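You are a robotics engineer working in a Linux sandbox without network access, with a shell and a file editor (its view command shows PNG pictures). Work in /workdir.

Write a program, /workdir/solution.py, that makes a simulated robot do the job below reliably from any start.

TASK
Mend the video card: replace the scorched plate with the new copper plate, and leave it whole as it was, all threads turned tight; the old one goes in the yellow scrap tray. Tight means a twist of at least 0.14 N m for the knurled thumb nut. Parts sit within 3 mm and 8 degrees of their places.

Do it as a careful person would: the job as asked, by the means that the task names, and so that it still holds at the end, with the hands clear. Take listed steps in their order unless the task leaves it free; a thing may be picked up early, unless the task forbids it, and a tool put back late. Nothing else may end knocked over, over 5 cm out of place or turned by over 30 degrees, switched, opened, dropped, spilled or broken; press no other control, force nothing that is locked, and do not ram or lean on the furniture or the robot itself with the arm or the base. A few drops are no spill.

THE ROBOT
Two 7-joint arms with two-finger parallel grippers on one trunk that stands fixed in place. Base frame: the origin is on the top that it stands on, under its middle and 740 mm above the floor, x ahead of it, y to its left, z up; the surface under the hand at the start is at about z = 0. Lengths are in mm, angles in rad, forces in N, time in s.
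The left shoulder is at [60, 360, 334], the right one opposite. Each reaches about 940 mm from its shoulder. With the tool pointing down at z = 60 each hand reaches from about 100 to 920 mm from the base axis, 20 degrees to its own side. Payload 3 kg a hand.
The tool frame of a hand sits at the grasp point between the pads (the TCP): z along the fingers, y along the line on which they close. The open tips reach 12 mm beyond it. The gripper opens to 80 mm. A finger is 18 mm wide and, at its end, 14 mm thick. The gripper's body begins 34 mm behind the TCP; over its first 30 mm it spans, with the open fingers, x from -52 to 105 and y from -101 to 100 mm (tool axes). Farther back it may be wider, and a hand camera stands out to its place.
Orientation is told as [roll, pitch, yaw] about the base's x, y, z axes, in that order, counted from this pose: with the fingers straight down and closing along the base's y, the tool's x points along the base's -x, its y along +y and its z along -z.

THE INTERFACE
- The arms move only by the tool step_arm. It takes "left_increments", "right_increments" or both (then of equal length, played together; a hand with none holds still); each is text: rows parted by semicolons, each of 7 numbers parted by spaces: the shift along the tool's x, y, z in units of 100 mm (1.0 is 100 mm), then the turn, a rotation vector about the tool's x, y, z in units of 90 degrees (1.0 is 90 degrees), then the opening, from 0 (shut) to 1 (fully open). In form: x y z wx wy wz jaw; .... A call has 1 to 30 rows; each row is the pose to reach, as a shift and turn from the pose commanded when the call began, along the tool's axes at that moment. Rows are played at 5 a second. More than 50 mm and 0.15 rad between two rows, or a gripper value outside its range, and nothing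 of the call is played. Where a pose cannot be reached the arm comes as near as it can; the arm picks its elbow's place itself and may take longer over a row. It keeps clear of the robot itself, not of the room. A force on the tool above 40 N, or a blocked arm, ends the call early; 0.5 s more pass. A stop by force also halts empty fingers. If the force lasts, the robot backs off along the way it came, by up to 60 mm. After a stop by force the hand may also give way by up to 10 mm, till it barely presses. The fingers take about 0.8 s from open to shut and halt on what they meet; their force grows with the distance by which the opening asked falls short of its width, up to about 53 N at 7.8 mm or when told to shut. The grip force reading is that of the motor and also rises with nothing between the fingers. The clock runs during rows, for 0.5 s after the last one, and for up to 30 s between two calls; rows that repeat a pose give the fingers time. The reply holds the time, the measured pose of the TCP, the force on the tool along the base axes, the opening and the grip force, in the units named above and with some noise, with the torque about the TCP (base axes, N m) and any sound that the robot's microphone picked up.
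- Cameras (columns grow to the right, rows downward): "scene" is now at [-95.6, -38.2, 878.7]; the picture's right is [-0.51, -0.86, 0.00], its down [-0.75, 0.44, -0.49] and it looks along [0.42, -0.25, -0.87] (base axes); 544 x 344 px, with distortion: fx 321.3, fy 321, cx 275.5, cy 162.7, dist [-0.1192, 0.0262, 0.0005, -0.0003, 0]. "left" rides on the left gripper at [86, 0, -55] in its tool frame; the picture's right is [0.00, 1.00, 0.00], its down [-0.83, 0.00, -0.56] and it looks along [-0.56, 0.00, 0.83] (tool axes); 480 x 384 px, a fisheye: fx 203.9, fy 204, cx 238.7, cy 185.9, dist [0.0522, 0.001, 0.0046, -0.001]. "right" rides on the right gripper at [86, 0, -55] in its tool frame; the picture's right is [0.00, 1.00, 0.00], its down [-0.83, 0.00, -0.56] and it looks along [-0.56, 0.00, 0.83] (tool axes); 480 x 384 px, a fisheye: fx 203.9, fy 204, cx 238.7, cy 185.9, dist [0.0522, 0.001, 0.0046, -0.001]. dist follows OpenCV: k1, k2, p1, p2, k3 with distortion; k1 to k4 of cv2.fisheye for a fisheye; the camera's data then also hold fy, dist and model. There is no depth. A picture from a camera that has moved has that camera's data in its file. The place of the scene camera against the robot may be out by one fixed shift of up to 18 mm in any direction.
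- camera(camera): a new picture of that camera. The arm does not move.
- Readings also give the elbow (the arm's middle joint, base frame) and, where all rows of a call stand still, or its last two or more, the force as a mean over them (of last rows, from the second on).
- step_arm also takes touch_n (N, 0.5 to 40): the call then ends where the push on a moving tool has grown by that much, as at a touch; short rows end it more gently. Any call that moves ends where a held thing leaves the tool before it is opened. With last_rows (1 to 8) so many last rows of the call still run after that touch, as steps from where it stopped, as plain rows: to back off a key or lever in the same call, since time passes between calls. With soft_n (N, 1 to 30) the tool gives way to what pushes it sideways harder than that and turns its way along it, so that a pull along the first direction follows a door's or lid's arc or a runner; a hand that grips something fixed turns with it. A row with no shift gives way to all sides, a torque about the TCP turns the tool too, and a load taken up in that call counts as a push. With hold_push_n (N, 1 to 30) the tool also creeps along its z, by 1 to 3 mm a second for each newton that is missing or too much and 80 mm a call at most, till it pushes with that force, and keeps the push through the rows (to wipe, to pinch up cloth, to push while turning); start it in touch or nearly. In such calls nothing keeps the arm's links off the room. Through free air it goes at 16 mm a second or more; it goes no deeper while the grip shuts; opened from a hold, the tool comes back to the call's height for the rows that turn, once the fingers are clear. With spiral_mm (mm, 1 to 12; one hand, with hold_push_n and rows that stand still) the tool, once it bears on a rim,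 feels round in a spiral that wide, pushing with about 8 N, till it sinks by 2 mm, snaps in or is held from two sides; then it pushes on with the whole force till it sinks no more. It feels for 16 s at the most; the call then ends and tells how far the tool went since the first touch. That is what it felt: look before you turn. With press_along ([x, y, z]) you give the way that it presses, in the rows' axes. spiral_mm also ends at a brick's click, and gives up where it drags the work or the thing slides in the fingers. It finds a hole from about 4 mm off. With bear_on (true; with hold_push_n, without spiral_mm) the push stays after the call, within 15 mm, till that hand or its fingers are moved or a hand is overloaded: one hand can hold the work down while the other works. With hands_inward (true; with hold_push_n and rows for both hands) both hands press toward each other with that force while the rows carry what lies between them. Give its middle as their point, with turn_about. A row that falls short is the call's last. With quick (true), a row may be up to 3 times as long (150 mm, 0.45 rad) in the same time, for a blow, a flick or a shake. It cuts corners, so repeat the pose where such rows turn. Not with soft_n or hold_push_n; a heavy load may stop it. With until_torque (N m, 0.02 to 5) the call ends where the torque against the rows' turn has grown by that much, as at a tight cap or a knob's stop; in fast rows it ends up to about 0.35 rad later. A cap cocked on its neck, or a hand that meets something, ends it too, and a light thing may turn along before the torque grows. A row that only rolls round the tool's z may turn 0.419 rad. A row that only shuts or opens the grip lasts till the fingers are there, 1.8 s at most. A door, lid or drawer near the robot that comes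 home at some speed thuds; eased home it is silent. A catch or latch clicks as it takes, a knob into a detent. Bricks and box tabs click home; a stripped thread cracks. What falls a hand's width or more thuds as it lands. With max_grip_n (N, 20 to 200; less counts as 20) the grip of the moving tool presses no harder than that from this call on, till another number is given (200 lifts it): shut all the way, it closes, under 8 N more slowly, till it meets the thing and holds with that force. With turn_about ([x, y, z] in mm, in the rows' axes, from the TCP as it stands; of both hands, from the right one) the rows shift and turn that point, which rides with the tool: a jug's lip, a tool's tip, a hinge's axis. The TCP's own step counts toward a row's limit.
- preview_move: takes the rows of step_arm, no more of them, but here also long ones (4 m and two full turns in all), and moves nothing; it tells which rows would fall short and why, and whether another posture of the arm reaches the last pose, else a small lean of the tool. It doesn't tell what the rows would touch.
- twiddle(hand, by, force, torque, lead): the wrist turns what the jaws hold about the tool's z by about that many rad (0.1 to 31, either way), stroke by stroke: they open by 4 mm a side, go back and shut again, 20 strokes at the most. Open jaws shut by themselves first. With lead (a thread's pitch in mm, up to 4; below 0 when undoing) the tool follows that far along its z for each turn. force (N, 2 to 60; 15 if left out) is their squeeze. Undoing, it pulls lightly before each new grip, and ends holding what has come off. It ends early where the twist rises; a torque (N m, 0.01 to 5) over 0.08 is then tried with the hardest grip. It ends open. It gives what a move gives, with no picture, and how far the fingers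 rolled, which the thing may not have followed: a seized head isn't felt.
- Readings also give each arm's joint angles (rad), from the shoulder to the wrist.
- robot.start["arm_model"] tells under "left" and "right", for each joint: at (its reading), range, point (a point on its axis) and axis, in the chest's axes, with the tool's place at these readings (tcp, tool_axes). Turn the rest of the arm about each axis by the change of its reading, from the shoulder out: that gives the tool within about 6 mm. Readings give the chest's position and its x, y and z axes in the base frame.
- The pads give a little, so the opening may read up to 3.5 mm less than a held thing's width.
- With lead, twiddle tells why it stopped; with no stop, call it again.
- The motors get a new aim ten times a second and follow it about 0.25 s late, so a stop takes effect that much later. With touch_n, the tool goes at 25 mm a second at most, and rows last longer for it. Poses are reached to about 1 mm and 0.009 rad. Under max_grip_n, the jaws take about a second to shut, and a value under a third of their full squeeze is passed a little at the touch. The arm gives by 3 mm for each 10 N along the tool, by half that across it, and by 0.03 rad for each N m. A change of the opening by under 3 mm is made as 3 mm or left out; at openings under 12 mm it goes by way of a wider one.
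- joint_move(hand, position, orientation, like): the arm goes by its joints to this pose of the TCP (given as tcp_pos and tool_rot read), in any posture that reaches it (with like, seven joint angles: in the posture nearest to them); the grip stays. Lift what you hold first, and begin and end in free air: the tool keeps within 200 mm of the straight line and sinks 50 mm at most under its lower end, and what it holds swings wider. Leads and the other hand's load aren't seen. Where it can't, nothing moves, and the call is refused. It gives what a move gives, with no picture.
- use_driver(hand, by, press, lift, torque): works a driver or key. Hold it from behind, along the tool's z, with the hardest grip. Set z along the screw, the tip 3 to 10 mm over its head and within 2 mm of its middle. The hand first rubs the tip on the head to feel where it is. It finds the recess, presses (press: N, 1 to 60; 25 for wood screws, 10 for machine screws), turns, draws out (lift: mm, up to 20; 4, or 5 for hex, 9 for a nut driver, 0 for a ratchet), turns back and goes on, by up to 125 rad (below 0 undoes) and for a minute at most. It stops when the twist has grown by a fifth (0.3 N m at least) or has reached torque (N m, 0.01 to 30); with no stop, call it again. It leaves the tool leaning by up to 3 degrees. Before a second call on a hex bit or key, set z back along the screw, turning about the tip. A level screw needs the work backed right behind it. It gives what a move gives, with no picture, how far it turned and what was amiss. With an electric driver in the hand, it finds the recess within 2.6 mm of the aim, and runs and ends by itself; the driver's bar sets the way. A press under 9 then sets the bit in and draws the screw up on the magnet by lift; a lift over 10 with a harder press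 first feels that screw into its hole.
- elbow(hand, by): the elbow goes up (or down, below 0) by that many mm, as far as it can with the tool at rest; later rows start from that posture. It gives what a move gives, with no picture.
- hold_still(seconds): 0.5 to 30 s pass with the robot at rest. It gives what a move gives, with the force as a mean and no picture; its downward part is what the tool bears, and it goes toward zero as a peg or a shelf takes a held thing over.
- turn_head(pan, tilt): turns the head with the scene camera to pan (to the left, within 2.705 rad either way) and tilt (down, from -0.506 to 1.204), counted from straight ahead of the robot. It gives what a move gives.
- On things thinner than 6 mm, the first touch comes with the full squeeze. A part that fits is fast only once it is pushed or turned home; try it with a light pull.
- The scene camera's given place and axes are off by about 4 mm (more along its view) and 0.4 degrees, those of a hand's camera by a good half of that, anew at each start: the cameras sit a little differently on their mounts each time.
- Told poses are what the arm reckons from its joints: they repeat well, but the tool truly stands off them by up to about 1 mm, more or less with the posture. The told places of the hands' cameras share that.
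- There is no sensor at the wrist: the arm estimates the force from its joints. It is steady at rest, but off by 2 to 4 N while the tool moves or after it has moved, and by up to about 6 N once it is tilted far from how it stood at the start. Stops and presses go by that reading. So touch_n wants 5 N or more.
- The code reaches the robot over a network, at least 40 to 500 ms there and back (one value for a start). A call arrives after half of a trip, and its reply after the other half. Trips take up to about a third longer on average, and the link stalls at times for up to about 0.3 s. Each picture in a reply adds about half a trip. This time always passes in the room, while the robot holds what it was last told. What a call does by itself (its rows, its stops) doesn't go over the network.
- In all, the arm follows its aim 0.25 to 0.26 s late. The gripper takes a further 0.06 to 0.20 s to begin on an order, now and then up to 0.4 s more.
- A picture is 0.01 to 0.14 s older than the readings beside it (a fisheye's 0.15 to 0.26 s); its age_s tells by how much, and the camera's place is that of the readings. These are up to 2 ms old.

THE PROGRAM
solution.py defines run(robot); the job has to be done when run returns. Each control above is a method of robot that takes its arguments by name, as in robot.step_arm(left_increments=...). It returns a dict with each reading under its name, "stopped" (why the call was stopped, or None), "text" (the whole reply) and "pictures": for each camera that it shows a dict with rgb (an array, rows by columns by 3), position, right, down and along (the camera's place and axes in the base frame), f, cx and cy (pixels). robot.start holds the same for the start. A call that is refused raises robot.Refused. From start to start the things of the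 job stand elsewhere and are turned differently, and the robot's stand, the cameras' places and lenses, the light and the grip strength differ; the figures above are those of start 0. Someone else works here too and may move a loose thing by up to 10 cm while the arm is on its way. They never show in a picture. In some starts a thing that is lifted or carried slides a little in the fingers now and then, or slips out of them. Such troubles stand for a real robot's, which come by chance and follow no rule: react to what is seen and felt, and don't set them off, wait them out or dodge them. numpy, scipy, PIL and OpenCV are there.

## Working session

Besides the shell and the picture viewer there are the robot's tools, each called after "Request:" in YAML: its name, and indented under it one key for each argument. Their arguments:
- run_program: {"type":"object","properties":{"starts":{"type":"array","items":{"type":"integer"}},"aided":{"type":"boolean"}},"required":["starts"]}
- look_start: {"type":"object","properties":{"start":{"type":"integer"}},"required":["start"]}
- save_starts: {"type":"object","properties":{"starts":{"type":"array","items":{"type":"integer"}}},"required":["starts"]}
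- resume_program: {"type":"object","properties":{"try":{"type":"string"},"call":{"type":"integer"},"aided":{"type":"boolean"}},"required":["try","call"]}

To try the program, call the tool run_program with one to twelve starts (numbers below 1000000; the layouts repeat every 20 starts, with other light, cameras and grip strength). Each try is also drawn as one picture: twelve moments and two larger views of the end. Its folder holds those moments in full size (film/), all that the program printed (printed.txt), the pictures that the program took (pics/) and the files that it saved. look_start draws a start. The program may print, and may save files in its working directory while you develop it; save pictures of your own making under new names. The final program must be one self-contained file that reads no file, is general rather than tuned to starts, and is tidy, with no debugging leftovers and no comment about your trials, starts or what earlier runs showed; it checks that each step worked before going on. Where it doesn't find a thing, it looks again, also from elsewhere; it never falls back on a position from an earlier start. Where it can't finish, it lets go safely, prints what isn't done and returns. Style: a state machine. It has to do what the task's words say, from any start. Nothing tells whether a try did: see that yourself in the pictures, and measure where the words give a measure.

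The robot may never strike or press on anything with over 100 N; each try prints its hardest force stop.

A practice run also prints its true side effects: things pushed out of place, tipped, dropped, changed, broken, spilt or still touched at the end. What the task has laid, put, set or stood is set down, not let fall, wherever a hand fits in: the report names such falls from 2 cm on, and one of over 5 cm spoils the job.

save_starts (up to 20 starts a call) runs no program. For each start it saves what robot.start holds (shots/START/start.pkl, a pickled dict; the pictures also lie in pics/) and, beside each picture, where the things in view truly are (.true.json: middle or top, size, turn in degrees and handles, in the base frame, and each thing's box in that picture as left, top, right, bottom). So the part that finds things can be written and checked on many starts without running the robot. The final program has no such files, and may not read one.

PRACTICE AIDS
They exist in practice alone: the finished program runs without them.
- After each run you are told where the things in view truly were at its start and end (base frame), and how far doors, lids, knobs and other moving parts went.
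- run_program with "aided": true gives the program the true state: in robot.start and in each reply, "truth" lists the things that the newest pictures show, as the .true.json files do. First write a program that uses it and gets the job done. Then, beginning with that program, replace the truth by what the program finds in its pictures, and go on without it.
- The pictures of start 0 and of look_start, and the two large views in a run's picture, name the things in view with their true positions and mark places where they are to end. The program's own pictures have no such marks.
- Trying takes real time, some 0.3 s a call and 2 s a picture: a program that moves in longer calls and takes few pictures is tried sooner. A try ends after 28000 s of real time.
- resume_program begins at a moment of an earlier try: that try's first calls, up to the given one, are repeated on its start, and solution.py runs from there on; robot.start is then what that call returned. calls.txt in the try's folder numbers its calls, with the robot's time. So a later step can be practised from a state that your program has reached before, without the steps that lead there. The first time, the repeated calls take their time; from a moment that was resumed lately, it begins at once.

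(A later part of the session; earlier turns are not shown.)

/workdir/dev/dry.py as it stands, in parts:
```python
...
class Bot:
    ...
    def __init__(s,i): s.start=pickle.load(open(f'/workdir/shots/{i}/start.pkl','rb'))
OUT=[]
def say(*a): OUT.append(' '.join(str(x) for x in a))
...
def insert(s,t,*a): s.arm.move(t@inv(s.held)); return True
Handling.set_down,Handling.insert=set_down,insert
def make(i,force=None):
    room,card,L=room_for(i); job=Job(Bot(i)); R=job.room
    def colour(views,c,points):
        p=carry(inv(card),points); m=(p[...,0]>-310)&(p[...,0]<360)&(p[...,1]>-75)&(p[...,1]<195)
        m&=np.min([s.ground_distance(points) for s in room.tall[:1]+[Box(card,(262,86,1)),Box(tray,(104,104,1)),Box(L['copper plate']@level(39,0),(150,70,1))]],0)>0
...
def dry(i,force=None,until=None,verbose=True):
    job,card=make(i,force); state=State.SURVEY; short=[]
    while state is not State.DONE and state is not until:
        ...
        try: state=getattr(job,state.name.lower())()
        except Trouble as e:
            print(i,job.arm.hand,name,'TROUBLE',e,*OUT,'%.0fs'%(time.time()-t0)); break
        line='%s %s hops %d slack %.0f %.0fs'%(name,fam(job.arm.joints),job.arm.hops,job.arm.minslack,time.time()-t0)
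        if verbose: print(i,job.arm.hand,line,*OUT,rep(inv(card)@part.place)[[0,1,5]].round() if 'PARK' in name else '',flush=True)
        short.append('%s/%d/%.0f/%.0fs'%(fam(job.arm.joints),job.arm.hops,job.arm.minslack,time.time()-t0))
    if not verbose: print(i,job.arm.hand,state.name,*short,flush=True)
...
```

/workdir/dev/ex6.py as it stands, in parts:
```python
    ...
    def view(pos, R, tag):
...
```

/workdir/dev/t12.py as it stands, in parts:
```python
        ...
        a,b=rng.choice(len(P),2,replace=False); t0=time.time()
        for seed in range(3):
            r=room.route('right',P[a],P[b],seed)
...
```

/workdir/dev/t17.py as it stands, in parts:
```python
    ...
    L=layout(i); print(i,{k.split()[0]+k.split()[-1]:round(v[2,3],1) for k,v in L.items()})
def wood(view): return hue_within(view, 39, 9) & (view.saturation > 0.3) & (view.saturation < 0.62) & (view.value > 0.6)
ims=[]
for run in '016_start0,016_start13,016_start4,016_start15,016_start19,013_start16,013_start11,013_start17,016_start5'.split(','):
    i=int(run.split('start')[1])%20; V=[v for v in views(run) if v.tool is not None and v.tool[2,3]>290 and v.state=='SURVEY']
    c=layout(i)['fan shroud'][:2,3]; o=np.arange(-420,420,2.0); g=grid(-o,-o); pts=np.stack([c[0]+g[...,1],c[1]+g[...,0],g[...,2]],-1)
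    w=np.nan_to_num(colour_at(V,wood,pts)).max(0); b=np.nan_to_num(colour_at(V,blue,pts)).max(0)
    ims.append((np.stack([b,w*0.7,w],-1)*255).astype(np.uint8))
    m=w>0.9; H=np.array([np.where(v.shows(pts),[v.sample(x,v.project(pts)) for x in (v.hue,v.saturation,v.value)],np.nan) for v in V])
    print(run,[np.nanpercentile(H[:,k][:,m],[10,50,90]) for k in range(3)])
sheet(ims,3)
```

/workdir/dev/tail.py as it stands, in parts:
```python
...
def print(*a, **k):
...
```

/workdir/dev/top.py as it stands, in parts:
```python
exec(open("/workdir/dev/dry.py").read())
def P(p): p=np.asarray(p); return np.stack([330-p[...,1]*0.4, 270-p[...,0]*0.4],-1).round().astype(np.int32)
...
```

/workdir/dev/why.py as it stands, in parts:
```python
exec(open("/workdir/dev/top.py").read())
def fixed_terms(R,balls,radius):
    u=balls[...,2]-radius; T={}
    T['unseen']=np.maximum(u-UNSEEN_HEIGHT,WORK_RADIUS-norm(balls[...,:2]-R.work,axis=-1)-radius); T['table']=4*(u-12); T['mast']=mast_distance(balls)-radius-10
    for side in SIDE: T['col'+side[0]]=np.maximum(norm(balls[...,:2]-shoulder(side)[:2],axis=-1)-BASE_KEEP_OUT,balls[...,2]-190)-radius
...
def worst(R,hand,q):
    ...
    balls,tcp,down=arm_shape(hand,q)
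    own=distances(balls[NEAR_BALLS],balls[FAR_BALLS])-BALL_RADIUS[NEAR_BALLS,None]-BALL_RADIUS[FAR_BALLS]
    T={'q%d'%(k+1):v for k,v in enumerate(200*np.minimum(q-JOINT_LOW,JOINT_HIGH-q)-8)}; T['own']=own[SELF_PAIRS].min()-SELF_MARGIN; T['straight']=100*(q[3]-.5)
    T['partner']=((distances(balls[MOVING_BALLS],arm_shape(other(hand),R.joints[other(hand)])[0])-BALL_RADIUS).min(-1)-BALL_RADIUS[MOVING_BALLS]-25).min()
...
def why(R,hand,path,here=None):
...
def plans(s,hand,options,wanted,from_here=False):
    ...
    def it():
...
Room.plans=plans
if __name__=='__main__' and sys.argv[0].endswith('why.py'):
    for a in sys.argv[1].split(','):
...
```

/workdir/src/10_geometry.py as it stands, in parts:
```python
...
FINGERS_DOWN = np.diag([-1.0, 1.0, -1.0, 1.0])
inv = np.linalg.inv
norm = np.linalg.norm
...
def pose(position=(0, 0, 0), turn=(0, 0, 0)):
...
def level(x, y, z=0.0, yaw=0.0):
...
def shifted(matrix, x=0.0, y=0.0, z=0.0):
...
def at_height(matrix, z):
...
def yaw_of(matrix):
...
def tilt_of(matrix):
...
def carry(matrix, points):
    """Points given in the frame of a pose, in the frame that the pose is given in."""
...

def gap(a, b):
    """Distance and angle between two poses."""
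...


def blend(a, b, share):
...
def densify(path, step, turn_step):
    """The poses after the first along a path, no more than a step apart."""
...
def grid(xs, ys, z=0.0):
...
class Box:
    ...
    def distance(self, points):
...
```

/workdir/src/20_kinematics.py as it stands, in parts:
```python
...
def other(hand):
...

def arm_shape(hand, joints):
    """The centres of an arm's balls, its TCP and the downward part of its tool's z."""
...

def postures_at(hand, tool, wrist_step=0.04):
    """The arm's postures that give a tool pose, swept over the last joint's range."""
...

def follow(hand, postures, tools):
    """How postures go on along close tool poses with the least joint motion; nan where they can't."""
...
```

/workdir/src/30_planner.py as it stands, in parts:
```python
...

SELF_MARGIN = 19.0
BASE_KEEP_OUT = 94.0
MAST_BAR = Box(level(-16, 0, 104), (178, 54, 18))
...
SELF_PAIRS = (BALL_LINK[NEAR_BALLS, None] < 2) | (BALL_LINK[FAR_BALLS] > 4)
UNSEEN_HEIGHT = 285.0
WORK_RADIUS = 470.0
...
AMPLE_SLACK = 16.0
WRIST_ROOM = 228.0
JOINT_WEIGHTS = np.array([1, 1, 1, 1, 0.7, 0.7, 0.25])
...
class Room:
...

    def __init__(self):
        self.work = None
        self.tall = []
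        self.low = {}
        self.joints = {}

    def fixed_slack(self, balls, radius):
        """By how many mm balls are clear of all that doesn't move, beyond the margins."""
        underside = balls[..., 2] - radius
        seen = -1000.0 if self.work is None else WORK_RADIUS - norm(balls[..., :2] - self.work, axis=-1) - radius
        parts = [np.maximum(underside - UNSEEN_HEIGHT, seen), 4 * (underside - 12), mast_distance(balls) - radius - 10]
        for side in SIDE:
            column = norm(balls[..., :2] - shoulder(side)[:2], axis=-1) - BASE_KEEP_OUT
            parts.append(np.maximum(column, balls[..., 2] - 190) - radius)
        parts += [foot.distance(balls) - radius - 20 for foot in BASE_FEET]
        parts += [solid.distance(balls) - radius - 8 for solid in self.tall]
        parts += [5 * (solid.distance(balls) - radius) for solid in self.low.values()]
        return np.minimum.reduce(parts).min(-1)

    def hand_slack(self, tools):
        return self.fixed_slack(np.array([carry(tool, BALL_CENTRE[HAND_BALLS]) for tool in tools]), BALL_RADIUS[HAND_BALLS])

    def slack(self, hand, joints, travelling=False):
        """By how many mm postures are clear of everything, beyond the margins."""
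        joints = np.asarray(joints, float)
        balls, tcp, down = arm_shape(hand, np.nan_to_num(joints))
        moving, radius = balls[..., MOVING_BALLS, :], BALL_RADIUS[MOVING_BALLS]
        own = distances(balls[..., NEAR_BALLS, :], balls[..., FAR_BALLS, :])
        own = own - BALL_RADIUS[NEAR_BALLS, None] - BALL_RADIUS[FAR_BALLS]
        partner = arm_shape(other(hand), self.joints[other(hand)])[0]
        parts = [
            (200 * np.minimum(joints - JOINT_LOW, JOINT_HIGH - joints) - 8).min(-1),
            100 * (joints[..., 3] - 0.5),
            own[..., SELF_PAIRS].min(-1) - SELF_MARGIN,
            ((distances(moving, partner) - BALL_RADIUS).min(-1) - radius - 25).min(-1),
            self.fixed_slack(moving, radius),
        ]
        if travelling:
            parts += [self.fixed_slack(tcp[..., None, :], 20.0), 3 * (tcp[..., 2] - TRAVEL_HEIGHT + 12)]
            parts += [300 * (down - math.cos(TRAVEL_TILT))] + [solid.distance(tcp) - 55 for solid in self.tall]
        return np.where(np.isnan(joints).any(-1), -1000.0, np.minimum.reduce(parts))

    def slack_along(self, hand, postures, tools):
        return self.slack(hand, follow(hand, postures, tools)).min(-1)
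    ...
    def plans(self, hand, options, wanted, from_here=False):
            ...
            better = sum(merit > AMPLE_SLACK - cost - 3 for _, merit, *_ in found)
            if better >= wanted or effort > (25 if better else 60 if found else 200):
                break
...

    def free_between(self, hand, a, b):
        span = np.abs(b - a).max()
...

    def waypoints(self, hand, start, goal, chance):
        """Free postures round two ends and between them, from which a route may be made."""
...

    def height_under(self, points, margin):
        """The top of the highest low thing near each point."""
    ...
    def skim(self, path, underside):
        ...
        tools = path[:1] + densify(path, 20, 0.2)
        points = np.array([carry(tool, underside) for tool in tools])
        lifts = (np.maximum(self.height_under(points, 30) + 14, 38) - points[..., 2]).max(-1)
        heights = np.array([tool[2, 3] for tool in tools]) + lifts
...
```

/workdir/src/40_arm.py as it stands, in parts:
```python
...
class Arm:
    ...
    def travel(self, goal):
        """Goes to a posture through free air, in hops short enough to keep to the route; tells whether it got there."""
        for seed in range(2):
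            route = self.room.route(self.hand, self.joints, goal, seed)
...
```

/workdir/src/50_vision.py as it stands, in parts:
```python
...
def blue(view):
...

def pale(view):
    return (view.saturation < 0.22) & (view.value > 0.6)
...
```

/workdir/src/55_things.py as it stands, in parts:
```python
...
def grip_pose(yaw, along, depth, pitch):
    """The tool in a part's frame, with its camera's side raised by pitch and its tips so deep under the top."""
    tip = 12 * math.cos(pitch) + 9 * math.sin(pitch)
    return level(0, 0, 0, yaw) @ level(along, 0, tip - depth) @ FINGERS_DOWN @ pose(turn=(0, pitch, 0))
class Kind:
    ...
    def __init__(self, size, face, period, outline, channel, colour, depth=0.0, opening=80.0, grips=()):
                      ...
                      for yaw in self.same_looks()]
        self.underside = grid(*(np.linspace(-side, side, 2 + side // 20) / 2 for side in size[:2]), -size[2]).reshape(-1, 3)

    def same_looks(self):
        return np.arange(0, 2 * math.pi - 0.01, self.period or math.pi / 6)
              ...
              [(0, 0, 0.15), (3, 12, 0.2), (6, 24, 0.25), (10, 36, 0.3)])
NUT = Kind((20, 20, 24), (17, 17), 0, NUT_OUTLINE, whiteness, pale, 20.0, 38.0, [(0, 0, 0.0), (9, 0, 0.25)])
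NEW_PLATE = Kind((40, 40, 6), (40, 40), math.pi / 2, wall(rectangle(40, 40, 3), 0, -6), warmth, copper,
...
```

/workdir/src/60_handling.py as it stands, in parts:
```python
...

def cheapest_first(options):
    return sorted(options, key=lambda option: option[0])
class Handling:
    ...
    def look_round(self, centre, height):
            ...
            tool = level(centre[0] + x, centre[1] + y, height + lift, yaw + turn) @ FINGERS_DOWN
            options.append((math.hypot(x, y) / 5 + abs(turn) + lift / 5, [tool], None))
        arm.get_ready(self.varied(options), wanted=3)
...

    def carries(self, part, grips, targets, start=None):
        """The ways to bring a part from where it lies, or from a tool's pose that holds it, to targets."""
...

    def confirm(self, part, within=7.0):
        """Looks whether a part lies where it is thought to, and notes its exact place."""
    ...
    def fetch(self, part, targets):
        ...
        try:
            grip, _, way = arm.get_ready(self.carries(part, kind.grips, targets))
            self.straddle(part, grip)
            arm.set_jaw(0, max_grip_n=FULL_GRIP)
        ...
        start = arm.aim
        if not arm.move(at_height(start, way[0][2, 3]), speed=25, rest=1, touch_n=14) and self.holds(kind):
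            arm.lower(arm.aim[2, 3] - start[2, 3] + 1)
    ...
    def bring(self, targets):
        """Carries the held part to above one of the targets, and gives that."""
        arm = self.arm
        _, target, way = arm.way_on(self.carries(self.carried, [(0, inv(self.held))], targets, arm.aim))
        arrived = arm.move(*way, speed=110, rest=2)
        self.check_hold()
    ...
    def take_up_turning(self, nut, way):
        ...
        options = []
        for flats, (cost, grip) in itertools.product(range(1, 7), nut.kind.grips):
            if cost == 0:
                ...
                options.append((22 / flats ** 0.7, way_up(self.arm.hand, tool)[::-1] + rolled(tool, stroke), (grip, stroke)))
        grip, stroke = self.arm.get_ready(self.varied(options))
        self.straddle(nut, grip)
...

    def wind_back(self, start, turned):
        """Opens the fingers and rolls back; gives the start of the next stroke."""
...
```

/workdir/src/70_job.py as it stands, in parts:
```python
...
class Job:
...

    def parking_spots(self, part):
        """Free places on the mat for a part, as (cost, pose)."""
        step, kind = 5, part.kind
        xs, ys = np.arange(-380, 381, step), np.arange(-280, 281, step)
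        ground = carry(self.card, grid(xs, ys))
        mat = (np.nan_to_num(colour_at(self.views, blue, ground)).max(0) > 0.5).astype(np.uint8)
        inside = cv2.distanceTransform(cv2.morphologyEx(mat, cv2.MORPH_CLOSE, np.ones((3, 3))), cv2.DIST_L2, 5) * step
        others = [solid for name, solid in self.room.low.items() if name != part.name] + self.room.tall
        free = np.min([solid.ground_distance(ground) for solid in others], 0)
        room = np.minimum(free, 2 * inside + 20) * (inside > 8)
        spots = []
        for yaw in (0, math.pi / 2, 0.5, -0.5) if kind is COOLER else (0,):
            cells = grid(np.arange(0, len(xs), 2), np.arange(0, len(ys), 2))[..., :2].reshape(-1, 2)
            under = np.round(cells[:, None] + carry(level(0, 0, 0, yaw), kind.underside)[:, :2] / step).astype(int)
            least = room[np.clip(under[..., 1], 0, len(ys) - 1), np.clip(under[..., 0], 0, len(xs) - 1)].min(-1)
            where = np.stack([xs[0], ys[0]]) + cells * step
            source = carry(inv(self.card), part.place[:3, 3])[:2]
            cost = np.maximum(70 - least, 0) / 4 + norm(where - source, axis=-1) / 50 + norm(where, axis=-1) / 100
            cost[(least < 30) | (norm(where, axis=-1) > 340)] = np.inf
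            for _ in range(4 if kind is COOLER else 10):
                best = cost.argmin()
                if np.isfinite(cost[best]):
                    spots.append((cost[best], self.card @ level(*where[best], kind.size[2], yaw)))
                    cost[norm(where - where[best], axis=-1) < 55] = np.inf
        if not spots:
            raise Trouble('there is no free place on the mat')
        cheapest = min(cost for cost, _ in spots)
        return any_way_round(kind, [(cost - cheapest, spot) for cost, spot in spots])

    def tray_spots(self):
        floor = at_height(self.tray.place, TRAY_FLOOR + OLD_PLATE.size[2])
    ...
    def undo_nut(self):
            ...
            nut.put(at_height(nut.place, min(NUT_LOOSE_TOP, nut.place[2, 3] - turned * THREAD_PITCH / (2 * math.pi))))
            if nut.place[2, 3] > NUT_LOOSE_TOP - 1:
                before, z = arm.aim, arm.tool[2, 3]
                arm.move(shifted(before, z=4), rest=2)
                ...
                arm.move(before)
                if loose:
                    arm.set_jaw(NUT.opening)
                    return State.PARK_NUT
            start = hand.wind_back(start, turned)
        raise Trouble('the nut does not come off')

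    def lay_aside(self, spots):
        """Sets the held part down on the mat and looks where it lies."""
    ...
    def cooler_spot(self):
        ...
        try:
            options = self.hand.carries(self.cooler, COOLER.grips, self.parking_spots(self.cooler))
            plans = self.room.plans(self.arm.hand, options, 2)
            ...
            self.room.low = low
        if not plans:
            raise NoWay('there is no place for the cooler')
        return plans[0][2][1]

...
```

```bash
cd /workdir && cat > dev/ed.py <<'EOF'
def sub(path, old, new):
    path='/workdir/'+path; s=open(path).read()
    assert s.count(old)==1, (path, s.count(old), old)
    open(path,'w').write(s.replace(old,new))
def between(path, start, end, new):
    path='/workdir/'+path; s=open(path).read()
    assert s.count(start)==1, (path, s.count(start), start)
    a=s.index(start); b=s.index(end,a+1) if end else len(s)
    open(path,'w').write(s[:a]+new+s[b:])
K,P,A,V,T,H,J=('src/'+n+'.py' for n in ('20_kinematics','30_planner','40_arm','50_vision','55_things','60_handling','70_job'))
EOF
python3 - <<'EOF'
exec(open('/workdir/dev/ed.py').read())
between(K,'def arm_shape(','def postures_at','''def arm_shape(hand, joints, load=np.zeros((1, 3))):
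    """The centres of an arm's balls, the places of points in its tool's frame, and the downward part of its z."""
    origins, rotations = link_frames(joints)
    side = (1, SIDE[hand], 1)
    balls = origins[..., BALL_LINK, :] + (rotations[..., BALL_LINK, :, :] * BALL_CENTRE[:, None, :]).sum(-1)
    points = origins[..., -1:, :] + (load * side) @ np.swapaxes(rotations[..., -1, :, :], -1, -2)
    return balls * side, points * side, -rotations[..., -1, 2, 2]


''')
sub(P,'SELF_MARGIN = 19.0\n','')
sub(P,'UNSEEN_HEIGHT = 285.0','SELF_GAPS = BALL_RADIUS[NEAR_BALLS, None] + BALL_RADIUS[FAR_BALLS] + np.where(BALL_LINK[FAR_BALLS] == 5, 11, 19)\nUNSEEN_HEIGHT = 285.0')
sub(P,'WRIST_ROOM = 228.0','WRIST_ROOM = 206.0')
between(P,'    def __init__(self):\n        self.work = None','    def slack_along','''    def __init__(self):
        self.work = None
        self.tall = []
        self.low = {}
        self.joints = {}
        self.load = np.zeros((0, 3))
        self.passed = {hand: np.zeros((0, 7)) for hand in SIDE}

    def tall_slack(self, balls, radius):
        """By how many mm balls are clear of the robot's fixed parts and the tall things, beyond the margins."""
        parts = [mast_distance(balls) - 7]
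        for side in SIDE:
            column = norm(balls[..., :2] - shoulder(side)[:2], axis=-1) - BASE_KEEP_OUT
            parts.append(np.maximum(column, balls[..., 2] - 190))
        parts += [foot.distance(balls) - 20 for foot in BASE_FEET]
        parts += [solid.distance(balls) - 8 for solid in self.tall]
        return (np.minimum.reduce(parts) - radius).min(-1)

    def fixed_slack(self, balls, radius):
        """The same for all that doesn't move."""
        underside = balls[..., 2] - radius
        seen = -1000.0 if self.work is None else WORK_RADIUS - norm(balls[..., :2] - self.work, axis=-1) - radius
        parts = [np.maximum(underside - UNSEEN_HEIGHT, seen), 4 * (underside - 12)]
        parts += [5 * (solid.distance(balls) - radius) for solid in self.low.values()]
        return np.minimum(np.minimum.reduce(parts).min(-1), self.tall_slack(balls, radius))

    def hand_slack(self, tools):
        return self.fixed_slack(carry_each(tools, BALL_CENTRE[HAND_BALLS]), BALL_RADIUS[HAND_BALLS])

    def slack(self, hand, joints, travelling=False):
        """By how many mm postures are clear of everything, beyond the margins."""
        joints = np.asarray(joints, float)
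        balls, held, down = arm_shape(hand, np.nan_to_num(joints), np.vstack([(0, 0, 0), self.load]))
        moving, radius = balls[..., MOVING_BALLS, :], BALL_RADIUS[MOVING_BALLS]
        own = distances(balls[..., NEAR_BALLS, :], balls[..., FAR_BALLS, :]) - SELF_GAPS
        partner = arm_shape(other(hand), self.joints[other(hand)])[0]
        parts = [
            (200 * np.minimum(joints - JOINT_LOW, JOINT_HIGH - joints) - 8).min(-1),
            100 * (joints[..., 3] - 0.5),
            own[..., SELF_PAIRS].min(-1),
            ((distances(moving, partner) - BALL_RADIUS).min(-1) - radius - 25).min(-1),
            self.fixed_slack(moving, radius),
        ]
        if travelling:
            tcp = held[..., 0, :]
            parts += [self.fixed_slack(held, np.r_[20.0, np.zeros(len(self.load))]), 3 * (tcp[..., 2] - TRAVEL_HEIGHT + 12)]
            parts += [300 * (down - math.cos(TRAVEL_TILT))] + [solid.distance(tcp) - 55 for solid in self.tall]
        return np.where(np.isnan(joints).any(-1), -1000.0, np.minimum.reduce(parts))

''')
sub('src/10_geometry.py','def gap(a, b):','''def carry_each(matrices, points):
    return np.array([carry(matrix, points) for matrix in matrices])


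def gap(a, b):''')
sub(P,'''    def free_between(''','''    def can_reach(self, hand, tool):
        """Whether the arm can come down to a tool's pose from the height of travel."""
        path = way_up(hand, tool)[::-1]
        return self.hand_slack(path).min() > 0 and len(self.starts_for(hand, path[:1] + densify(path, 30, 0.3))[0]) > 0

    def free_between(''')
between(P,'    def waypoints(','    def height_under','''    def waypoints(self, hand, start, goal, seed):
        """Free postures round two ends and between them, the more and the farther out the higher the seed."""
        chance = np.random.default_rng(seed)
        ends = [tool_pose(hand, start), tool_pose(hand, goal)]
        lifted = [follow(hand, [end], [shifted(tool, z=30 * i) for i in range(1, 9)])[0]
                  for end, tool in zip((start, goal), ends)]
        groups = [(4, column[1::2]) for column in lifted]
        for end in (start, goal):
            groups += [(12, end + chance.normal(0, spread, (150, 7))) for spread in (0.1, 0.25)]
        between = []
        for share in chance.random(80 + 80 * seed):
            position = ends[0][:3, 3] + share * (ends[1] - ends[0])[:3, 3] + chance.normal(0, 140 + 40 * seed, 3)
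            position[2] = max(position[2], TRAVEL_HEIGHT + 50 * chance.random())
            tool = pose(position, chance.normal(0, (0.25, 0.25, 0))) @ level(0, 0, 0, 7 * chance.random()) @ FINGERS_DOWN
            between.append(postures_at(hand, tool, 0.1))
        between = chance.permutation(np.concatenate(between))[:1200 + 1200 * seed]
        between[:, 6] = start[6] + chance.uniform(-0.2, 1.2, len(between)) * (goal - start)[6]
        between[:, 6] += chance.normal(0, 0.4 + 0.3 * seed, len(between))
        groups.append((220 + 120 * seed, between))
        return np.concatenate([group[self.slack(hand, group, travelling=True) > 16][:count] for count, group in groups])

    def route(self, hand, start, goal, seed=0):
        """Postures that lead from one to another by straight joint moves, or None."""
        if seed == 0 and self.free_between(hand, start, goal):
            return [goal]
        passed = self.passed[hand][-60:]
        passed = passed[self.slack(hand, passed, travelling=True) > 16]
        nodes = np.vstack([start, goal, passed, self.waypoints(hand, start, goal, seed)])
        length = norm((nodes[:, None] - nodes) * JOINT_WEIGHTS, axis=-1)
        cost = length + 0.3 * length ** 2 + 0.3
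        cost[0, 1] = 0
        free = set()
        for _ in range(600):
            before = dijkstra(cost, indices=0, return_predecessors=True)[1]
            if before[1] < 0:
                return None
            chain = [1]
            while chain[0] != 0:
                chain.insert(0, before[chain[0]])
            edges = [edge for edge in zip(chain, chain[1:]) if edge not in free]
            for i, j in edges:
                if self.free_between(hand, nodes[i], nodes[j]):
                    free.add((i, j))
                else:
                    cost[i, j] = cost[j, i] = 0
            if free.issuperset(edges):
                self.passed[hand] = np.unique(np.vstack([passed, nodes[chain]]), axis=0)
                return list(nodes[chain[1:]])
        return None

''')
sub(P,'''        points = np.array([carry(tool, underside) for tool in tools])
        lifts = (np.maximum(self.height_under(points, 30) + 14, 38)''','''        points = carry_each(tools, underside)
        lifts = (np.maximum(self.height_under(points, 30) + 11, 38)''')
sub(P,"effort > (25 if better else 60 if found else 200)","effort > (25 if better else 60 if found else 120)")
sub(A,"for seed in range(2):","for seed in range(3):")
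sub(V,'def pale(view):','''def wood(view):
    return hue_within(view, 39, 9) & (np.abs(view.saturation - 0.44) < 0.16) & (view.value > 0.6)


def bare(view):
    return blue(view) | wood(view)


def pale(view):''')
sub(T,"9 * math.sin(pitch)","9 * abs(math.sin(pitch))")
sub(T,"[(0, 0, 0.0), (9, 0, 0.25)]","[(0, 0, 0.0), (5, 0, -0.12), (9, 0, 0.25)]")
sub(T,"""-size[2]).reshape(-1, 3)
""","""-size[2]).reshape(-1, 3)
        self.body = np.vstack([self.underside * (1, 1, share) for share in (0, 0.5, 1)])
""")
between(H,'    def carries(','    def confirm(','''    def choices(self, part, grips, targets, start=None):
        """Grips and targets that the hand has room for, as (cost, want of room, grip, target, first and last pose)."""
        for grip_cost, grip in grips:
            first = part.place @ grip if start is None else start
            if start is None and not self.room.can_reach(self.arm.hand, first):
                continue
            lasts = [target @ grip for _, target in targets]
            for (target_cost, target), last, slack in zip(targets, lasts, self.room.hand_slack(lasts)):
                want = max(0.0, AMPLE_SLACK - slack)
                if slack > (0 if start is None else -4):
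                    yield grip_cost + target_cost + want + 3 * gap(first, last)[1], want, grip, target, first, last

    def skims(self, part, grips, targets, start=None):
        """The ways to bring a part low over the table, from where it lies or from a tool's pose that holds it."""
        room, hand = self.room, self.arm.hand
        choices = [(cost + detour_cost, detour, *rest) for cost, *rest in self.choices(part, grips, targets, start)
                   for detour_cost, detour in DETOURS]
        for cost, detour, want, grip, target, first, last in self.varied(choices)[:2500]:
            chord = last[:2, 3] - first[:2, 3]
            aside = np.array([-chord[1], chord[0]]) * detour / max(norm(chord), 60)
            way = room.skim([first, shifted(blend(first, last, 0.5), *aside), last], underside_with(part, grip))
            if room.tall_slack(carry_each(way, carry(inv(grip), part.kind.body)), -2.0).min() > 0:
                lead_in = way_up(hand, first)[::-1] if start is None else [first]
                yield cost - want, lead_in + way + way_up(hand, last), (grip, target, way)

    def lifts(self, part, targets):
        """The ways to lift a part high, with grips that can come down on a target from there."""
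        room, hand, usable = self.room, self.arm.hand, []
        for cost, _, grip, target, first, last in self.varied(self.choices(part, part.kind.grips, targets))[:600]:
            if not any(grip is other_grip for other_grip in usable) and room.can_reach(hand, last):
                usable.append(grip)
                yield cost, way_up(hand, first)[::-1], (grip, target, None)

''')
sub(H,'def cheapest_first','''def underside_with(part, grip):
    """The lowest points of the hand and of the part that it holds, in the tool's frame."""
    return np.vstack([HAND_UNDERSIDE, carry(inv(grip), part.kind.underside)])


def cheapest_first''')
sub(H,'''            grip, _, way = arm.get_ready(self.carries(part, kind.grips, targets))
''','''            try:
                grip = arm.get_ready(self.skims(part, kind.grips, targets))[0]
            except NoWay:
                grip = arm.get_ready(self.lifts(part, targets))[0]
''')
sub(H,"arm.move(at_height(start, way[0][2, 3]), speed=25","arm.move(*self.room.skim([start], underside_with(part, grip)), speed=25")
between(H,"        arm = self.arm\n        _, target, way = arm.way_on","        arrived = arm.move(*way",'''        arm, part, grip = self.arm, self.carried, inv(self.held)
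        try:
            _, target, way = arm.way_on(self.skims(part, [(0, grip)], targets, arm.aim))
        except NoWay:
            self.room.load = carry(self.held, part.kind.body)
            try:
                target = arm.get_ready(self.varied((cost, way_up(arm.hand, target @ grip)[::-1], target)
                                                   for cost, target in targets))
            finally:
                self.room.load = np.zeros((0, 3))
            way = self.room.skim([target @ grip], underside_with(part, grip))
''')
between(H,"        for flats, (cost, grip) in itertools","        grip, stroke = self.arm.get_ready",'''        for flats, yaw in itertools.product(range(1, 6), np.linspace(0, 2 * math.pi, 48, endpoint=False)):
            grip, stroke = grip_pose(yaw, 0, NUT.depth, 0), way * flats * FLAT_ANGLE
            tool = nut.place @ grip
            options.append((24 / flats, way_up(self.arm.hand, tool)[::-1] + rolled(tool, stroke), (grip, stroke)))
''')
sub(H,"options.append((math.hypot(x, y) / 5 + abs(turn)","options.append((math.hypot(x, y) * 25 / height + abs(turn)")
between(J,'    def parking_spots(','    def tray_spots','''    def parking_spots(self, part):
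        """Free places on the table for a part, as (cost, pose)."""
        step, kind = 5, part.kind
        offsets = np.arange(-440, 441, step)
        ground = carry(self.card, grid(offsets, offsets))
        free = (np.nan_to_num(colour_at(self.views, bare, ground)).max(0) > 0.5).astype(np.uint8)
        free = cv2.distanceTransform(cv2.morphologyEx(free, cv2.MORPH_CLOSE, np.ones((5, 5))), cv2.DIST_L2, 5) * step
        for solid in [solid for name, solid in self.room.low.items() if name != part.name] + self.room.tall:
            free = np.minimum(free, solid.ground_distance(ground))
        cells = np.argwhere(norm(ground - self.card[:3, 3], axis=-1)[::3, ::3] < 330) * 3
        where = ground[cells[:, 0], cells[:, 1]]
        reach = norm((where - shoulder(self.arm.hand))[:, :2], axis=-1)
        effort = (norm(where - part.place[:3, 3], axis=-1) / 30 + np.maximum(np.abs(reach - 430) - 170, 0) / 8
                  + np.maximum(110 - self.room.tall_slack(where[:, None] + (0, 0, 90), 0), 0) / 5)
        spots = []
        for yaw in np.arange(0, max(kind.period, 0.1), math.pi / 6):
            under = cells[:, None] + np.round(carry(level(0, 0, 0, yaw), kind.underside)[:, 1::-1] / step).astype(int)
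            least = free[under[..., 0], under[..., 1]].min(-1)
            cost = np.where(least < 25, np.inf, effort + np.maximum(60 - least, 0) / 4)
            for _ in range(5 if kind.period else 12):
                best = cost.argmin()
                if np.isfinite(cost[best]):
                    spots.append((cost[best], level(*where[best, :2], kind.size[2], yaw_of(self.card) + yaw)))
                    cost[norm(where - where[best], axis=-1) < 50] = np.inf
        if not spots:
            raise Trouble('there is no free place on the table')
        cheapest = min(cost for cost, _ in spots)
        return any_way_round(kind, [(cost - cheapest, spot) for cost, spot in spots])

''')
sub(J,'self.hand.carries(','self.hand.skims(')
sub(J,'''        if not plans:
            raise NoWay('there is no place for the cooler')
        return plans[0][2][1]''','''        return plans[0][2][1] if plans else self.cooler.place''')
sub('dev/dry.py',"m=(p[...,0]>-310)&(p[...,0]<360)&(p[...,1]>-75)&(p[...,1]<195)","m=(p[...,0]>-310)|(p[...,1]<-75); m&=(p[...,1]>-340)&(p[...,1]<400)\n        for f in BASE_FEET: m&=f.ground_distance(points)>0")
sub('dev/why.py',"-BALL_RADIUS[NEAR_BALLS,None]-BALL_RADIUS[FAR_BALLS]","-SELF_GAPS")
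sub('dev/why.py',".min()-SELF_MARGIN",".min()")
sub('dev/why.py',"mast_distance(balls)-radius-10","mast_distance(balls)-radius-7")
sub('dev/dry.py',"def make(i","_lifts=Handling.lifts\ndef lifts(s,*a): say('HIGH'); return _lifts(s,*a)\nHandling.lifts=lifts\ndef make(i")
sub('dev/dry.py',"short.append('%s/","short.append('!'*('HIGH' in OUT)+'%s/")
EOF
cat > dev/all.sh <<'EOF'
#!/bin/bash
export OMP_NUM_THREADS=1; cd /workdir
python3 dev/dry.py ${1:-0,1,2,3,10,11,13,14,17,18} $3 > tmp/d1.txt 2>&1 &
python3 dev/dry.py ${2:-4,6,9,5,7,8,12,19,15,16} $3 > tmp/d2.txt 2>&1; wait; cat tmp/d1.txt tmp/d2.txt
EOF
chmod +x dev/all.sh; time dev/all.sh 0,11,13,18,17 4,7,19,15,16
```

```text
0 right DONE F-/20/8/1s F-/3/-7/1s !n/11/-1000/13s F+/3/9/5s F-/11/4/8s F-/4/4/3s F-/13/8/3s F-/3/8/2s F-/3/6/2s F-/4/2/4s F+/13/1/5s F-/11/3/5s F+/10/10/2s
11 right DONE F+/15/15/1s F+/3/10/5s F+/2/-12/6s F+/3/9/1s F+/1/-15/5s F+/5/3/2s n/6/6/2s n/2/22/1s F+/6/3/1s F-/13/-1/12s F+/11/11/1s F+/3/-1000/3s F+/1/6/5s
13 right DONE F+/17/15/1s F+/3/10/5s F+/2/-12/8s F+/3/9/1s F+/1/-15/9s F+/4/0/3s n/9/5/51s n/3/8/2s F+/9/0/3s F+/3/-2/5s F+/3/11/1s F+/3/-1000/4s F+/2/6/5s
18 right DONE F+/19/17/1s F+/4/10/1s F+/1/-1000/6s F+/3/13/5s F-/14/-2/7s F-/6/0/3s n/11/3/5s n/2/18/2s F-/11/0/3s F-/6/2/5s F+/13/7/5s F+/3/-3/3s F+/2/11/1s
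17 right DONE F-/17/16/2s F+/13/15/9s F+/1/-6/7s F+/3/10/1s F-/12/-9/7s F-/5/3/3s n/12/7/2s n/2/19/1s F-/12/3/3s !F+/12/3/8s F+/1/11/1s F+/2/-1000/3s F+/2/6/5s
4 left DONE F+/15/11/1s F+/2/4/5s F+/3/3/10s n/4/2/4s n/3/3/6s F-/14/25/3s !n/11/6/19s n/2/4/1s F-/7/18/2s n/8/3/4s n/2/4/3s F-/9/3/5s F-/2/1/4s
7 left DONE n/13/24/1s n/3/22/1s n/2/17/3s F+/6/8/5s F+/1/7/3s n/5/16/1s n/1/19/2s n/2/19/2s n/2/22/1s F+/5/19/1s F-/10/7/5s n/3/9/1s n/2/23/0s
19 right DONE n/12/27/1s n/5/5/3s n/2/2/5s n/4/15/1s n/1/27/2s n/2/12/1s F+/6/4/5s F-/11/4/3s n/7/6/1s n/3/38/1s n/2/26/0s F+/6/12/4s n/4/4/3s
15 right SET_NUT0 TROUBLE the arm found no way HIGH 136s
15 right SET_NUT F-/23/1/2s F-/4/3/1s F-/1/1/14s F-/5/-6/3s F-/3/-26/11s !F-/4/5/6s !n/12/-1/6s F-/5/2/3s F-/5/6/1s F-/4/3/5s F+/13/4/10s
16 right PARK_NUT1 TROUBLE the arm found no way HIGH 124s
16 right PARK_NUT F+/14/16/1s n/6/1/1s F+/4/2/6s F-/14/-3/2s
real	7m34.429s
user	12m18.047s
sys	0m3.731s
```

```bash
cd /workdir && cat >> dev/why.py <<'EOF'
import inspect
_play=Arm.play
def play2(self,rows,**o):
    tools=densify([self.tool]+[t for t,_ in rows],30,0.3); c=follow(self.hand,[self.joints],tools)[0]; s=self.room.slack(self.hand,c)
    if s.min()<LOWEST[0]:
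        k=s.argmin(); print('    low',[f.function for f in inspect.stack()[1:5]],worst(self.room,self.hand,c[k]),'%d/%d'%(k,len(c)),tools[k][:3,3].round(),'tilt %.2f'%tilt_of(tools[k]),c[k],'from',self.joints)
    return _play(self,rows,**o)
LOWEST=[-3]; Arm.play=play2
EOF
python3 - <<'EOF'
s=open('/workdir/dev/why.py').read()
a=s.index("if __name__=='__main__' and sys.argv[0].endswith('why.py')"); b=s.index('import inspect')
open('/workdir/dev/why.py','w').write(s[:a]+s[b:]+s[a:b])
EOF
cat > dev/low.py <<'EOF'
exec(open("/workdir/dev/why.py").read())
for a in sys.argv[1].split(','):
    dry(int(a.rstrip('lr')),{'l':'left','r':'right'}.get(a[-1]),until=State[sys.argv[2]] if len(sys.argv)>2 else None)
EOF
export OMP_NUM_THREADS=1; (python3 dev/low.py 0,18 > tmp/d1.txt 2>&1 & python3 dev/low.py 11 > tmp/d2.txt 2>&1; wait); cat tmp/d1.txt tmp/d2.txt | cut -c1-250
```

```text
0 right SURVEY F- hops 20 slack 8 1s {'right': -1.6, 'left': -18.6} low views 4 
    low ['move', 'hover', 'straddle', 'take_up_turning'] own -7 8/9 [ 245. -366.   68.] tilt 0.00 [-2.41 -0.15  2.09  2.92 -2.39 -0.19 -0.14] from [-2.01 -0.23  1.8   2.82 -2.61 -0.42  0.2 ]
0 right UNDO_NUT0 F- hops 3 slack -7 1s stroke -1.6 
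    low ['move', 'hover', 'rise', 'get_ready'] nan 0/3 [ 245. -366.   84.] tilt 0.10 [nan nan nan nan nan nan nan] from [-2.41 -0.15  2.09  2.92 -2.39 -0.19 -0.14]
    low ['move', 'fetch', 'park', 'park_nut'] own -6 4/5 [ 245. -366.   92.] tilt 0.00 [-1.89 -0.1   1.72  2.86 -2.79 -0.28 -1.03] from [-2.33 -0.14  2.05  2.9  -2.49 -0.21 -1.44]
    low ['move', 'hover', 'rise', 'get_ready'] q5 -3 1/2 [ 245. -366.  115.] tilt 0.10 [-1.79 -0.14  1.65  2.8  -2.84 -0.45 -0.95] from [-1.89 -0.1   1.72  2.86 -2.79 -0.28 -1.03]
0 right PARK_NUT0 n hops 11 slack -1000 11s HIGH [ 85. 115. 150.]
0 right UNDO_NUT1 F+ hops 3 slack 9 4s stroke -2.4 
0 right PARK_NUT1 F- hops 11 slack 4 7s [-20. 115.  30.]
0 right PARK_COOLER F- hops 4 slack 4 3s [-215.   -5.   90.]
0 right SCRAP_OLD_PLATE F- hops 13 slack 8 2s 
0 right FIT_NEW_PLATE F- hops 3 slack 8 2s 
0 right SEAT_COOLER F- hops 3 slack 6 2s 
0 right SET_NUT1 F- hops 4 slack 2 4s 
0 right TIGHTEN_NUT1 F+ hops 13 slack 1 5s stroke 2.4 
0 right SET_NUT0 F- hops 11 slack 3 4s 
0 right TIGHTEN_NUT0 F+ hops 10 slack 10 2s stroke 1.6 
18 right SURVEY F+ hops 19 slack 17 1s {'right': -2.2, 'left': -23.0} low views 4 
18 right UNDO_NUT0 F+ hops 4 slack 10 1s stroke -1.6 
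    low ['move', 'hover', 'rise', 'get_ready'] nan 0/3 [ 245. -416.   84.] tilt 0.06 [nan nan nan nan nan nan nan] from [-1.01  0.17  0.98  2.89  2.41 -0.21  1.6 ]
18 right PARK_NUT0 F+ hops 1 slack -1000 5s [190.  25. -60.]
18 right UNDO_NUT1 F+ hops 3 slack 13 5s stroke -2.4 
18 right PARK_NUT1 F- hops 14 slack -2 7s [175.  85.  60.]
18 right PARK_COOLER F- hops 6 slack 0 3s [-230.  -65.   60.]
18 right SCRAP_OLD_PLATE n hops 11 slack 3 5s 
18 right FIT_NEW_PLATE n hops 2 slack 18 2s 
18 right SEAT_COOLER F- hops 11 slack 0 3s 
18 right SET_NUT1 F- hops 6 slack 2 5s 
18 right TIGHTEN_NUT1 F+ hops 13 slack 7 5s stroke 2.4 
18 right SET_NUT0 F+ hops 3 slack -3 3s 
18 right TIGHTEN_NUT0 F+ hops 2 slack 11 1s stroke 1.6 
11 right SURVEY F+ hops 15 slack 15 1s {'right': -3.9, 'left': -35.8} low views 4 
11 right UNDO_NUT0 F+ hops 3 slack 10 4s stroke -2.4 
    low ['move', 'hover', 'rise', 'get_ready'] q5 -12 2/3 [ 245. -466.  115.] tilt 0.00 [-2.    0.1   1.58  2.77  2.88 -0.38 -1.75] from [-1.22  0.21  0.94  2.84  2.37 -0.25 -1.1 ]
11 right PARK_NUT0 F+ hops 2 slack -12 5s [190.  10. -60.]
11 right UNDO_NUT1 F+ hops 3 slack 9 1s stroke -1.6 
    low ['move', 'hover', 'rise', 'get_ready'] q5 -15 2/3 [ 245. -294.  115.] tilt 0.05 [-1.16  0.1   1.59  2.79  2.89 -0.41  0.66] from [-0.37  0.17  0.97  2.88  2.41 -0.21  1.32]
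11 right PARK_NUT1 F+ hops 1 slack -15 5s [-200.   10.  -30.]
11 right PARK_COOLER F+ hops 5 slack 3 2s [-35. 100.   0.]
11 right SCRAP_OLD_PLATE n hops 6 slack 6 2s 
11 right FIT_NEW_PLATE n hops 2 slack 22 1s 
11 right SEAT_COOLER F+ hops 6 slack 3 1s 
11 right SET_NUT1 F- hops 13 slack -1 10s 
11 right TIGHTEN_NUT1 F+ hops 11 slack 11 1s stroke 1.6 
    low ['move', 'hover', 'rise', 'get_ready'] nan 0/2 [ 245. -294.   94.] tilt 0.05 [nan nan nan nan nan nan nan] from [-0.63  0.2   1.27  2.92  2.27 -0.25  0.58]
11 right SET_NUT0 F+ hops 3 slack -1000 3s 
11 right TIGHTEN_NUT0 F+ hops 1 slack 6 4s stroke 2.4 
```

```bash
cd /workdir && python3 - <<'EOF'
exec(open('/workdir/dev/ed.py').read())
between(K,'def follow(',None,'''def least_motion(jacobian, error):
    square = np.swapaxes(jacobian, 1, 2) @ jacobian + 1e-5 * np.eye(6)
    return (jacobian @ np.linalg.solve(square, error[..., None]))[..., 0]


def follow(hand, postures, tools):
    """How postures go on along close tool poses with the least joint motion; nan where they can't."""
    joints = np.array(postures, float)
    course = np.full((len(joints), len(tools), 7), np.nan)
    alive = np.arange(len(joints))
    for index, tool in enumerate(mirrored(hand, np.array(tools))):
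        moving = alive
        for _ in range(12):
            now = joints[moving]
            origins, rotations = link_frames(now)
            twist = tool[:3, :3] @ np.swapaxes(rotations[:, -1], 1, 2)
            turn = (twist[:, [2, 0, 1], [1, 2, 0]] - twist[:, [1, 2, 0], [2, 0, 1]]) / 2
            error = np.concatenate([(tool[:3, 3] - origins[:, -1]) / 1000, turn], -1)
            axes = rotations[:, :7, :, 2] * JOINT_SIGNS[:, None]
            jacobian = np.concatenate([np.cross(axes, origins[:, -1:] - origins[:, :7]) / 1000, axes], -1)
            step = least_motion(jacobian, error)
            stuck = ((now <= JOINT_LOW) & (step < 0)) | ((now >= JOINT_HIGH) & (step > 0))
            if stuck.any():
                step = least_motion(jacobian * ~stuck[..., None], error)
            size = np.abs(step).max(-1)
            joints[moving] = np.clip(now + step / np.maximum(size / 0.2, 1)[:, None], JOINT_LOW, JOINT_HIGH)
            moving = moving[(size > 0.05) | (norm(error, axis=-1) > 0.02)]
            if not len(moving):
                break
        alive = np.setdiff1d(alive, moving)
        if not len(alive):
            break
        course[alive, index] = joints[alive]
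    return course


''')
sub(P,'''        parts = [
            (200 * np.minimum(joints - JOINT_LOW, JOINT_HIGH - joints) - 8).min(-1),
''','''        ends = np.sort(200 * np.minimum(joints - JOINT_LOW, JOINT_HIGH - joints) - 8, -1)
        parts = [
            ends[..., 0] if travelling else np.maximum(ends[..., 0], np.minimum(ends[..., 1] - 10, 3)),
''')
sub(H,"""    def wind_back(self, start, turned):""","""    def wind_back(self, start, turned):""")
sub(J,"""                if loose:
                    arm.set_jaw(NUT.opening)
                    return State.PARK_NUT
            start = hand.wind_back(start, turned)
""","""            start = hand.wind_back(start, turned)
            if loose:
                return State.PARK_NUT
""")
sub(J,"""            if nut.place[2, 3] > NUT_LOOSE_TOP - 1:
""","""            loose = False
            if nut.place[2, 3] > NUT_LOOSE_TOP - 1:
""")
sub('dev/dry.py',"""        except Trouble as e:
            print(i,job.arm.hand,name,'TROUBLE',e,*OUT,'%.0fs'%(time.time()-t0)); break
""","""        except Trouble as e:
            print(i,job.arm.hand,name,'TROUBLE',e,*OUT,'%.0fs'%(time.time()-t0),flush=True)
            if failed==name or job.hand.carried is not None or not SWITCH[0]: break
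            failed=name; job.use(other(job.arm.hand)); short.append('<'+job.arm.hand+'>'); continue
""")
sub('dev/dry.py',"short=[]","short=[]; failed=None")
sub('dev/dry.py',"OUT=[]","OUT=[]; SWITCH=[True]")
sub('dev/why.py',"LAST=[]","LAST=[]; SWITCH[0]=not sys.argv[0].endswith('why.py')")
sub('dev/why.py',"T['own']=","k2=sorted(T,key=T.get); T[k2[0]]=max(T[k2[0]],min(T[k2[1]]-10,3)); T['own']=")
EOF
export OMP_NUM_THREADS=1; (timeout 560 python3 dev/low.py 0,15 > tmp/d1.txt 2>&1 & timeout 560 python3 dev/low.py 11,16 > tmp/d2.txt 2>&1; wait); cat tmp/d1.txt tmp/d2.txt | cut -c1-250
```

```text
0 right SURVEY F- hops 20 slack 8 1s {'right': -1.6, 'left': -18.6} low views 4 
0 right UNDO_NUT0 F- hops 4 slack -1 1s stroke -1.6 
0 right PARK_NUT0 F- hops 1 slack 3 11s HIGH [ 85. 115. -30.]
0 right UNDO_NUT1 F+ hops 11 slack 3 3s stroke -3.9 
0 right PARK_NUT1 F+ hops 1 slack 3 8s [-80. 115.   0.]
0 right PARK_COOLER F- hops 12 slack 3 2s [-215.   -5.   90.]
0 right SCRAP_OLD_PLATE F- hops 2 slack 3 3s 
0 right FIT_NEW_PLATE F+ hops 9 slack 0 2s 
0 right SEAT_COOLER F- hops 13 slack 3 2s 
0 right SET_NUT1 F- hops 4 slack 3 4s 
0 right TIGHTEN_NUT1 F+ hops 10 slack 3 4s stroke 3.9 
0 right SET_NUT0 F- hops 10 slack 3 5s 
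0 right TIGHTEN_NUT0 F+ hops 11 slack 10 2s stroke 1.6 
15 right SURVEY F- hops 23 slack 1 2s {'right': -3.2, 'left': -4.1} low views 3 
15 right UNDO_NUT0 F- hops 4 slack 3 1s stroke -0.8 
    low ['set_jaw', 'release', 'set_down', 'lay_aside'] nan 0/3 [ 152. -131.   16.] tilt 0.00 [nan nan nan nan nan nan nan] from [-1.93 -0.36  2.86  2.72 -2.21 -0.12  1.33]
15 right PARK_NUT0 TROUBLE follow failed 8s
15 left PARK_NUT0 n hops 0 slack 99 0s [ 85. -95. -60.]
15 left UNDO_NUT1 TROUBLE the arm found no way 1s
15 right UNDO_NUT1 F- hops 5 slack 4 3s stroke -3.9 
15 right PARK_NUT1 F- hops 5 slack 4 7s [-230.  100.    0.]
15 right PARK_COOLER F- hops 6 slack 3 4s [ 235. -230.    0.]
15 right SCRAP_OLD_PLATE n hops 13 slack -1 6s HIGH 
15 right FIT_NEW_PLATE F- hops 5 slack 2 2s 
15 right SEAT_COOLER F- hops 10 slack 11 2s HIGH 
15 right SET_NUT1 F- hops 6 slack 3 5s 
15 right TIGHTEN_NUT1 F+ hops 13 slack 4 10s stroke 1.6 
15 right SET_NUT0 TROUBLE the arm found no way HIGH 139s
15 left SET_NUT0 n hops 6 slack 14 5s 
15 left TIGHTEN_NUT0 n hops 2 slack 8 1s stroke 0.8 
11 right SURVEY F+ hops 15 slack 15 1s {'right': -3.8, 'left': -35.8} low views 4 
11 right UNDO_NUT0 F+ hops 5 slack 2 4s stroke -3.9 
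11 right PARK_NUT0 F+ hops 2 slack 3 7s [130. 115.   0.]
11 right UNDO_NUT1 F+ hops 3 slack 3 1s stroke -2.4 
11 right PARK_NUT1 F+ hops 2 slack 3 6s [-200.   10.    0.]
11 right PARK_COOLER F+ hops 6 slack 8 2s [-65. 100.   0.]
11 right SCRAP_OLD_PLATE n hops 6 slack 9 2s 
11 right FIT_NEW_PLATE n hops 2 slack 22 1s 
11 right SEAT_COOLER F+ hops 6 slack 10 1s 
11 right SET_NUT1 F+ hops 5 slack 5 4s 
11 right TIGHTEN_NUT1 F+ hops 1 slack 11 1s stroke 1.6 
11 right SET_NUT0 F+ hops 4 slack 9 4s 
11 right TIGHTEN_NUT0 F+ hops 1 slack 12 3s stroke 3.9 
16 right SURVEY F+ hops 14 slack 16 1s {'right': -1.7, 'left': -2.2} low views 4 
16 right UNDO_NUT0 n hops 4 slack 8 1s stroke -2.4 
16 right PARK_NUT0 n hops 2 slack 9 8s [ 235. -125.    0.]
16 right UNDO_NUT1 TROUBLE the arm found no way 1s
16 left UNDO_NUT1 n hops 7 slack 10 1s stroke -1.6 
16 left PARK_NUT1 n hops 1 slack 10 3s [ 220. -215.    0.]
16 left PARK_COOLER n hops 1 slack 10 1s [  55. -140.    0.]
16 left SCRAP_OLD_PLATE n hops 2 slack 11 2s 
16 left FIT_NEW_PLATE n hops 3 slack 7 1s 
16 left SEAT_COOLER n hops 1 slack 9 1s 
16 left SET_NUT1 n hops 2 slack 14 1s 
16 left TIGHTEN_NUT1 n hops 1 slack 11 1s stroke 1.6 
16 left SET_NUT0 n hops 3 slack 12 1s 
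16 left TIGHTEN_NUT0 n hops 1 slack 28 3s stroke 3.9 
```

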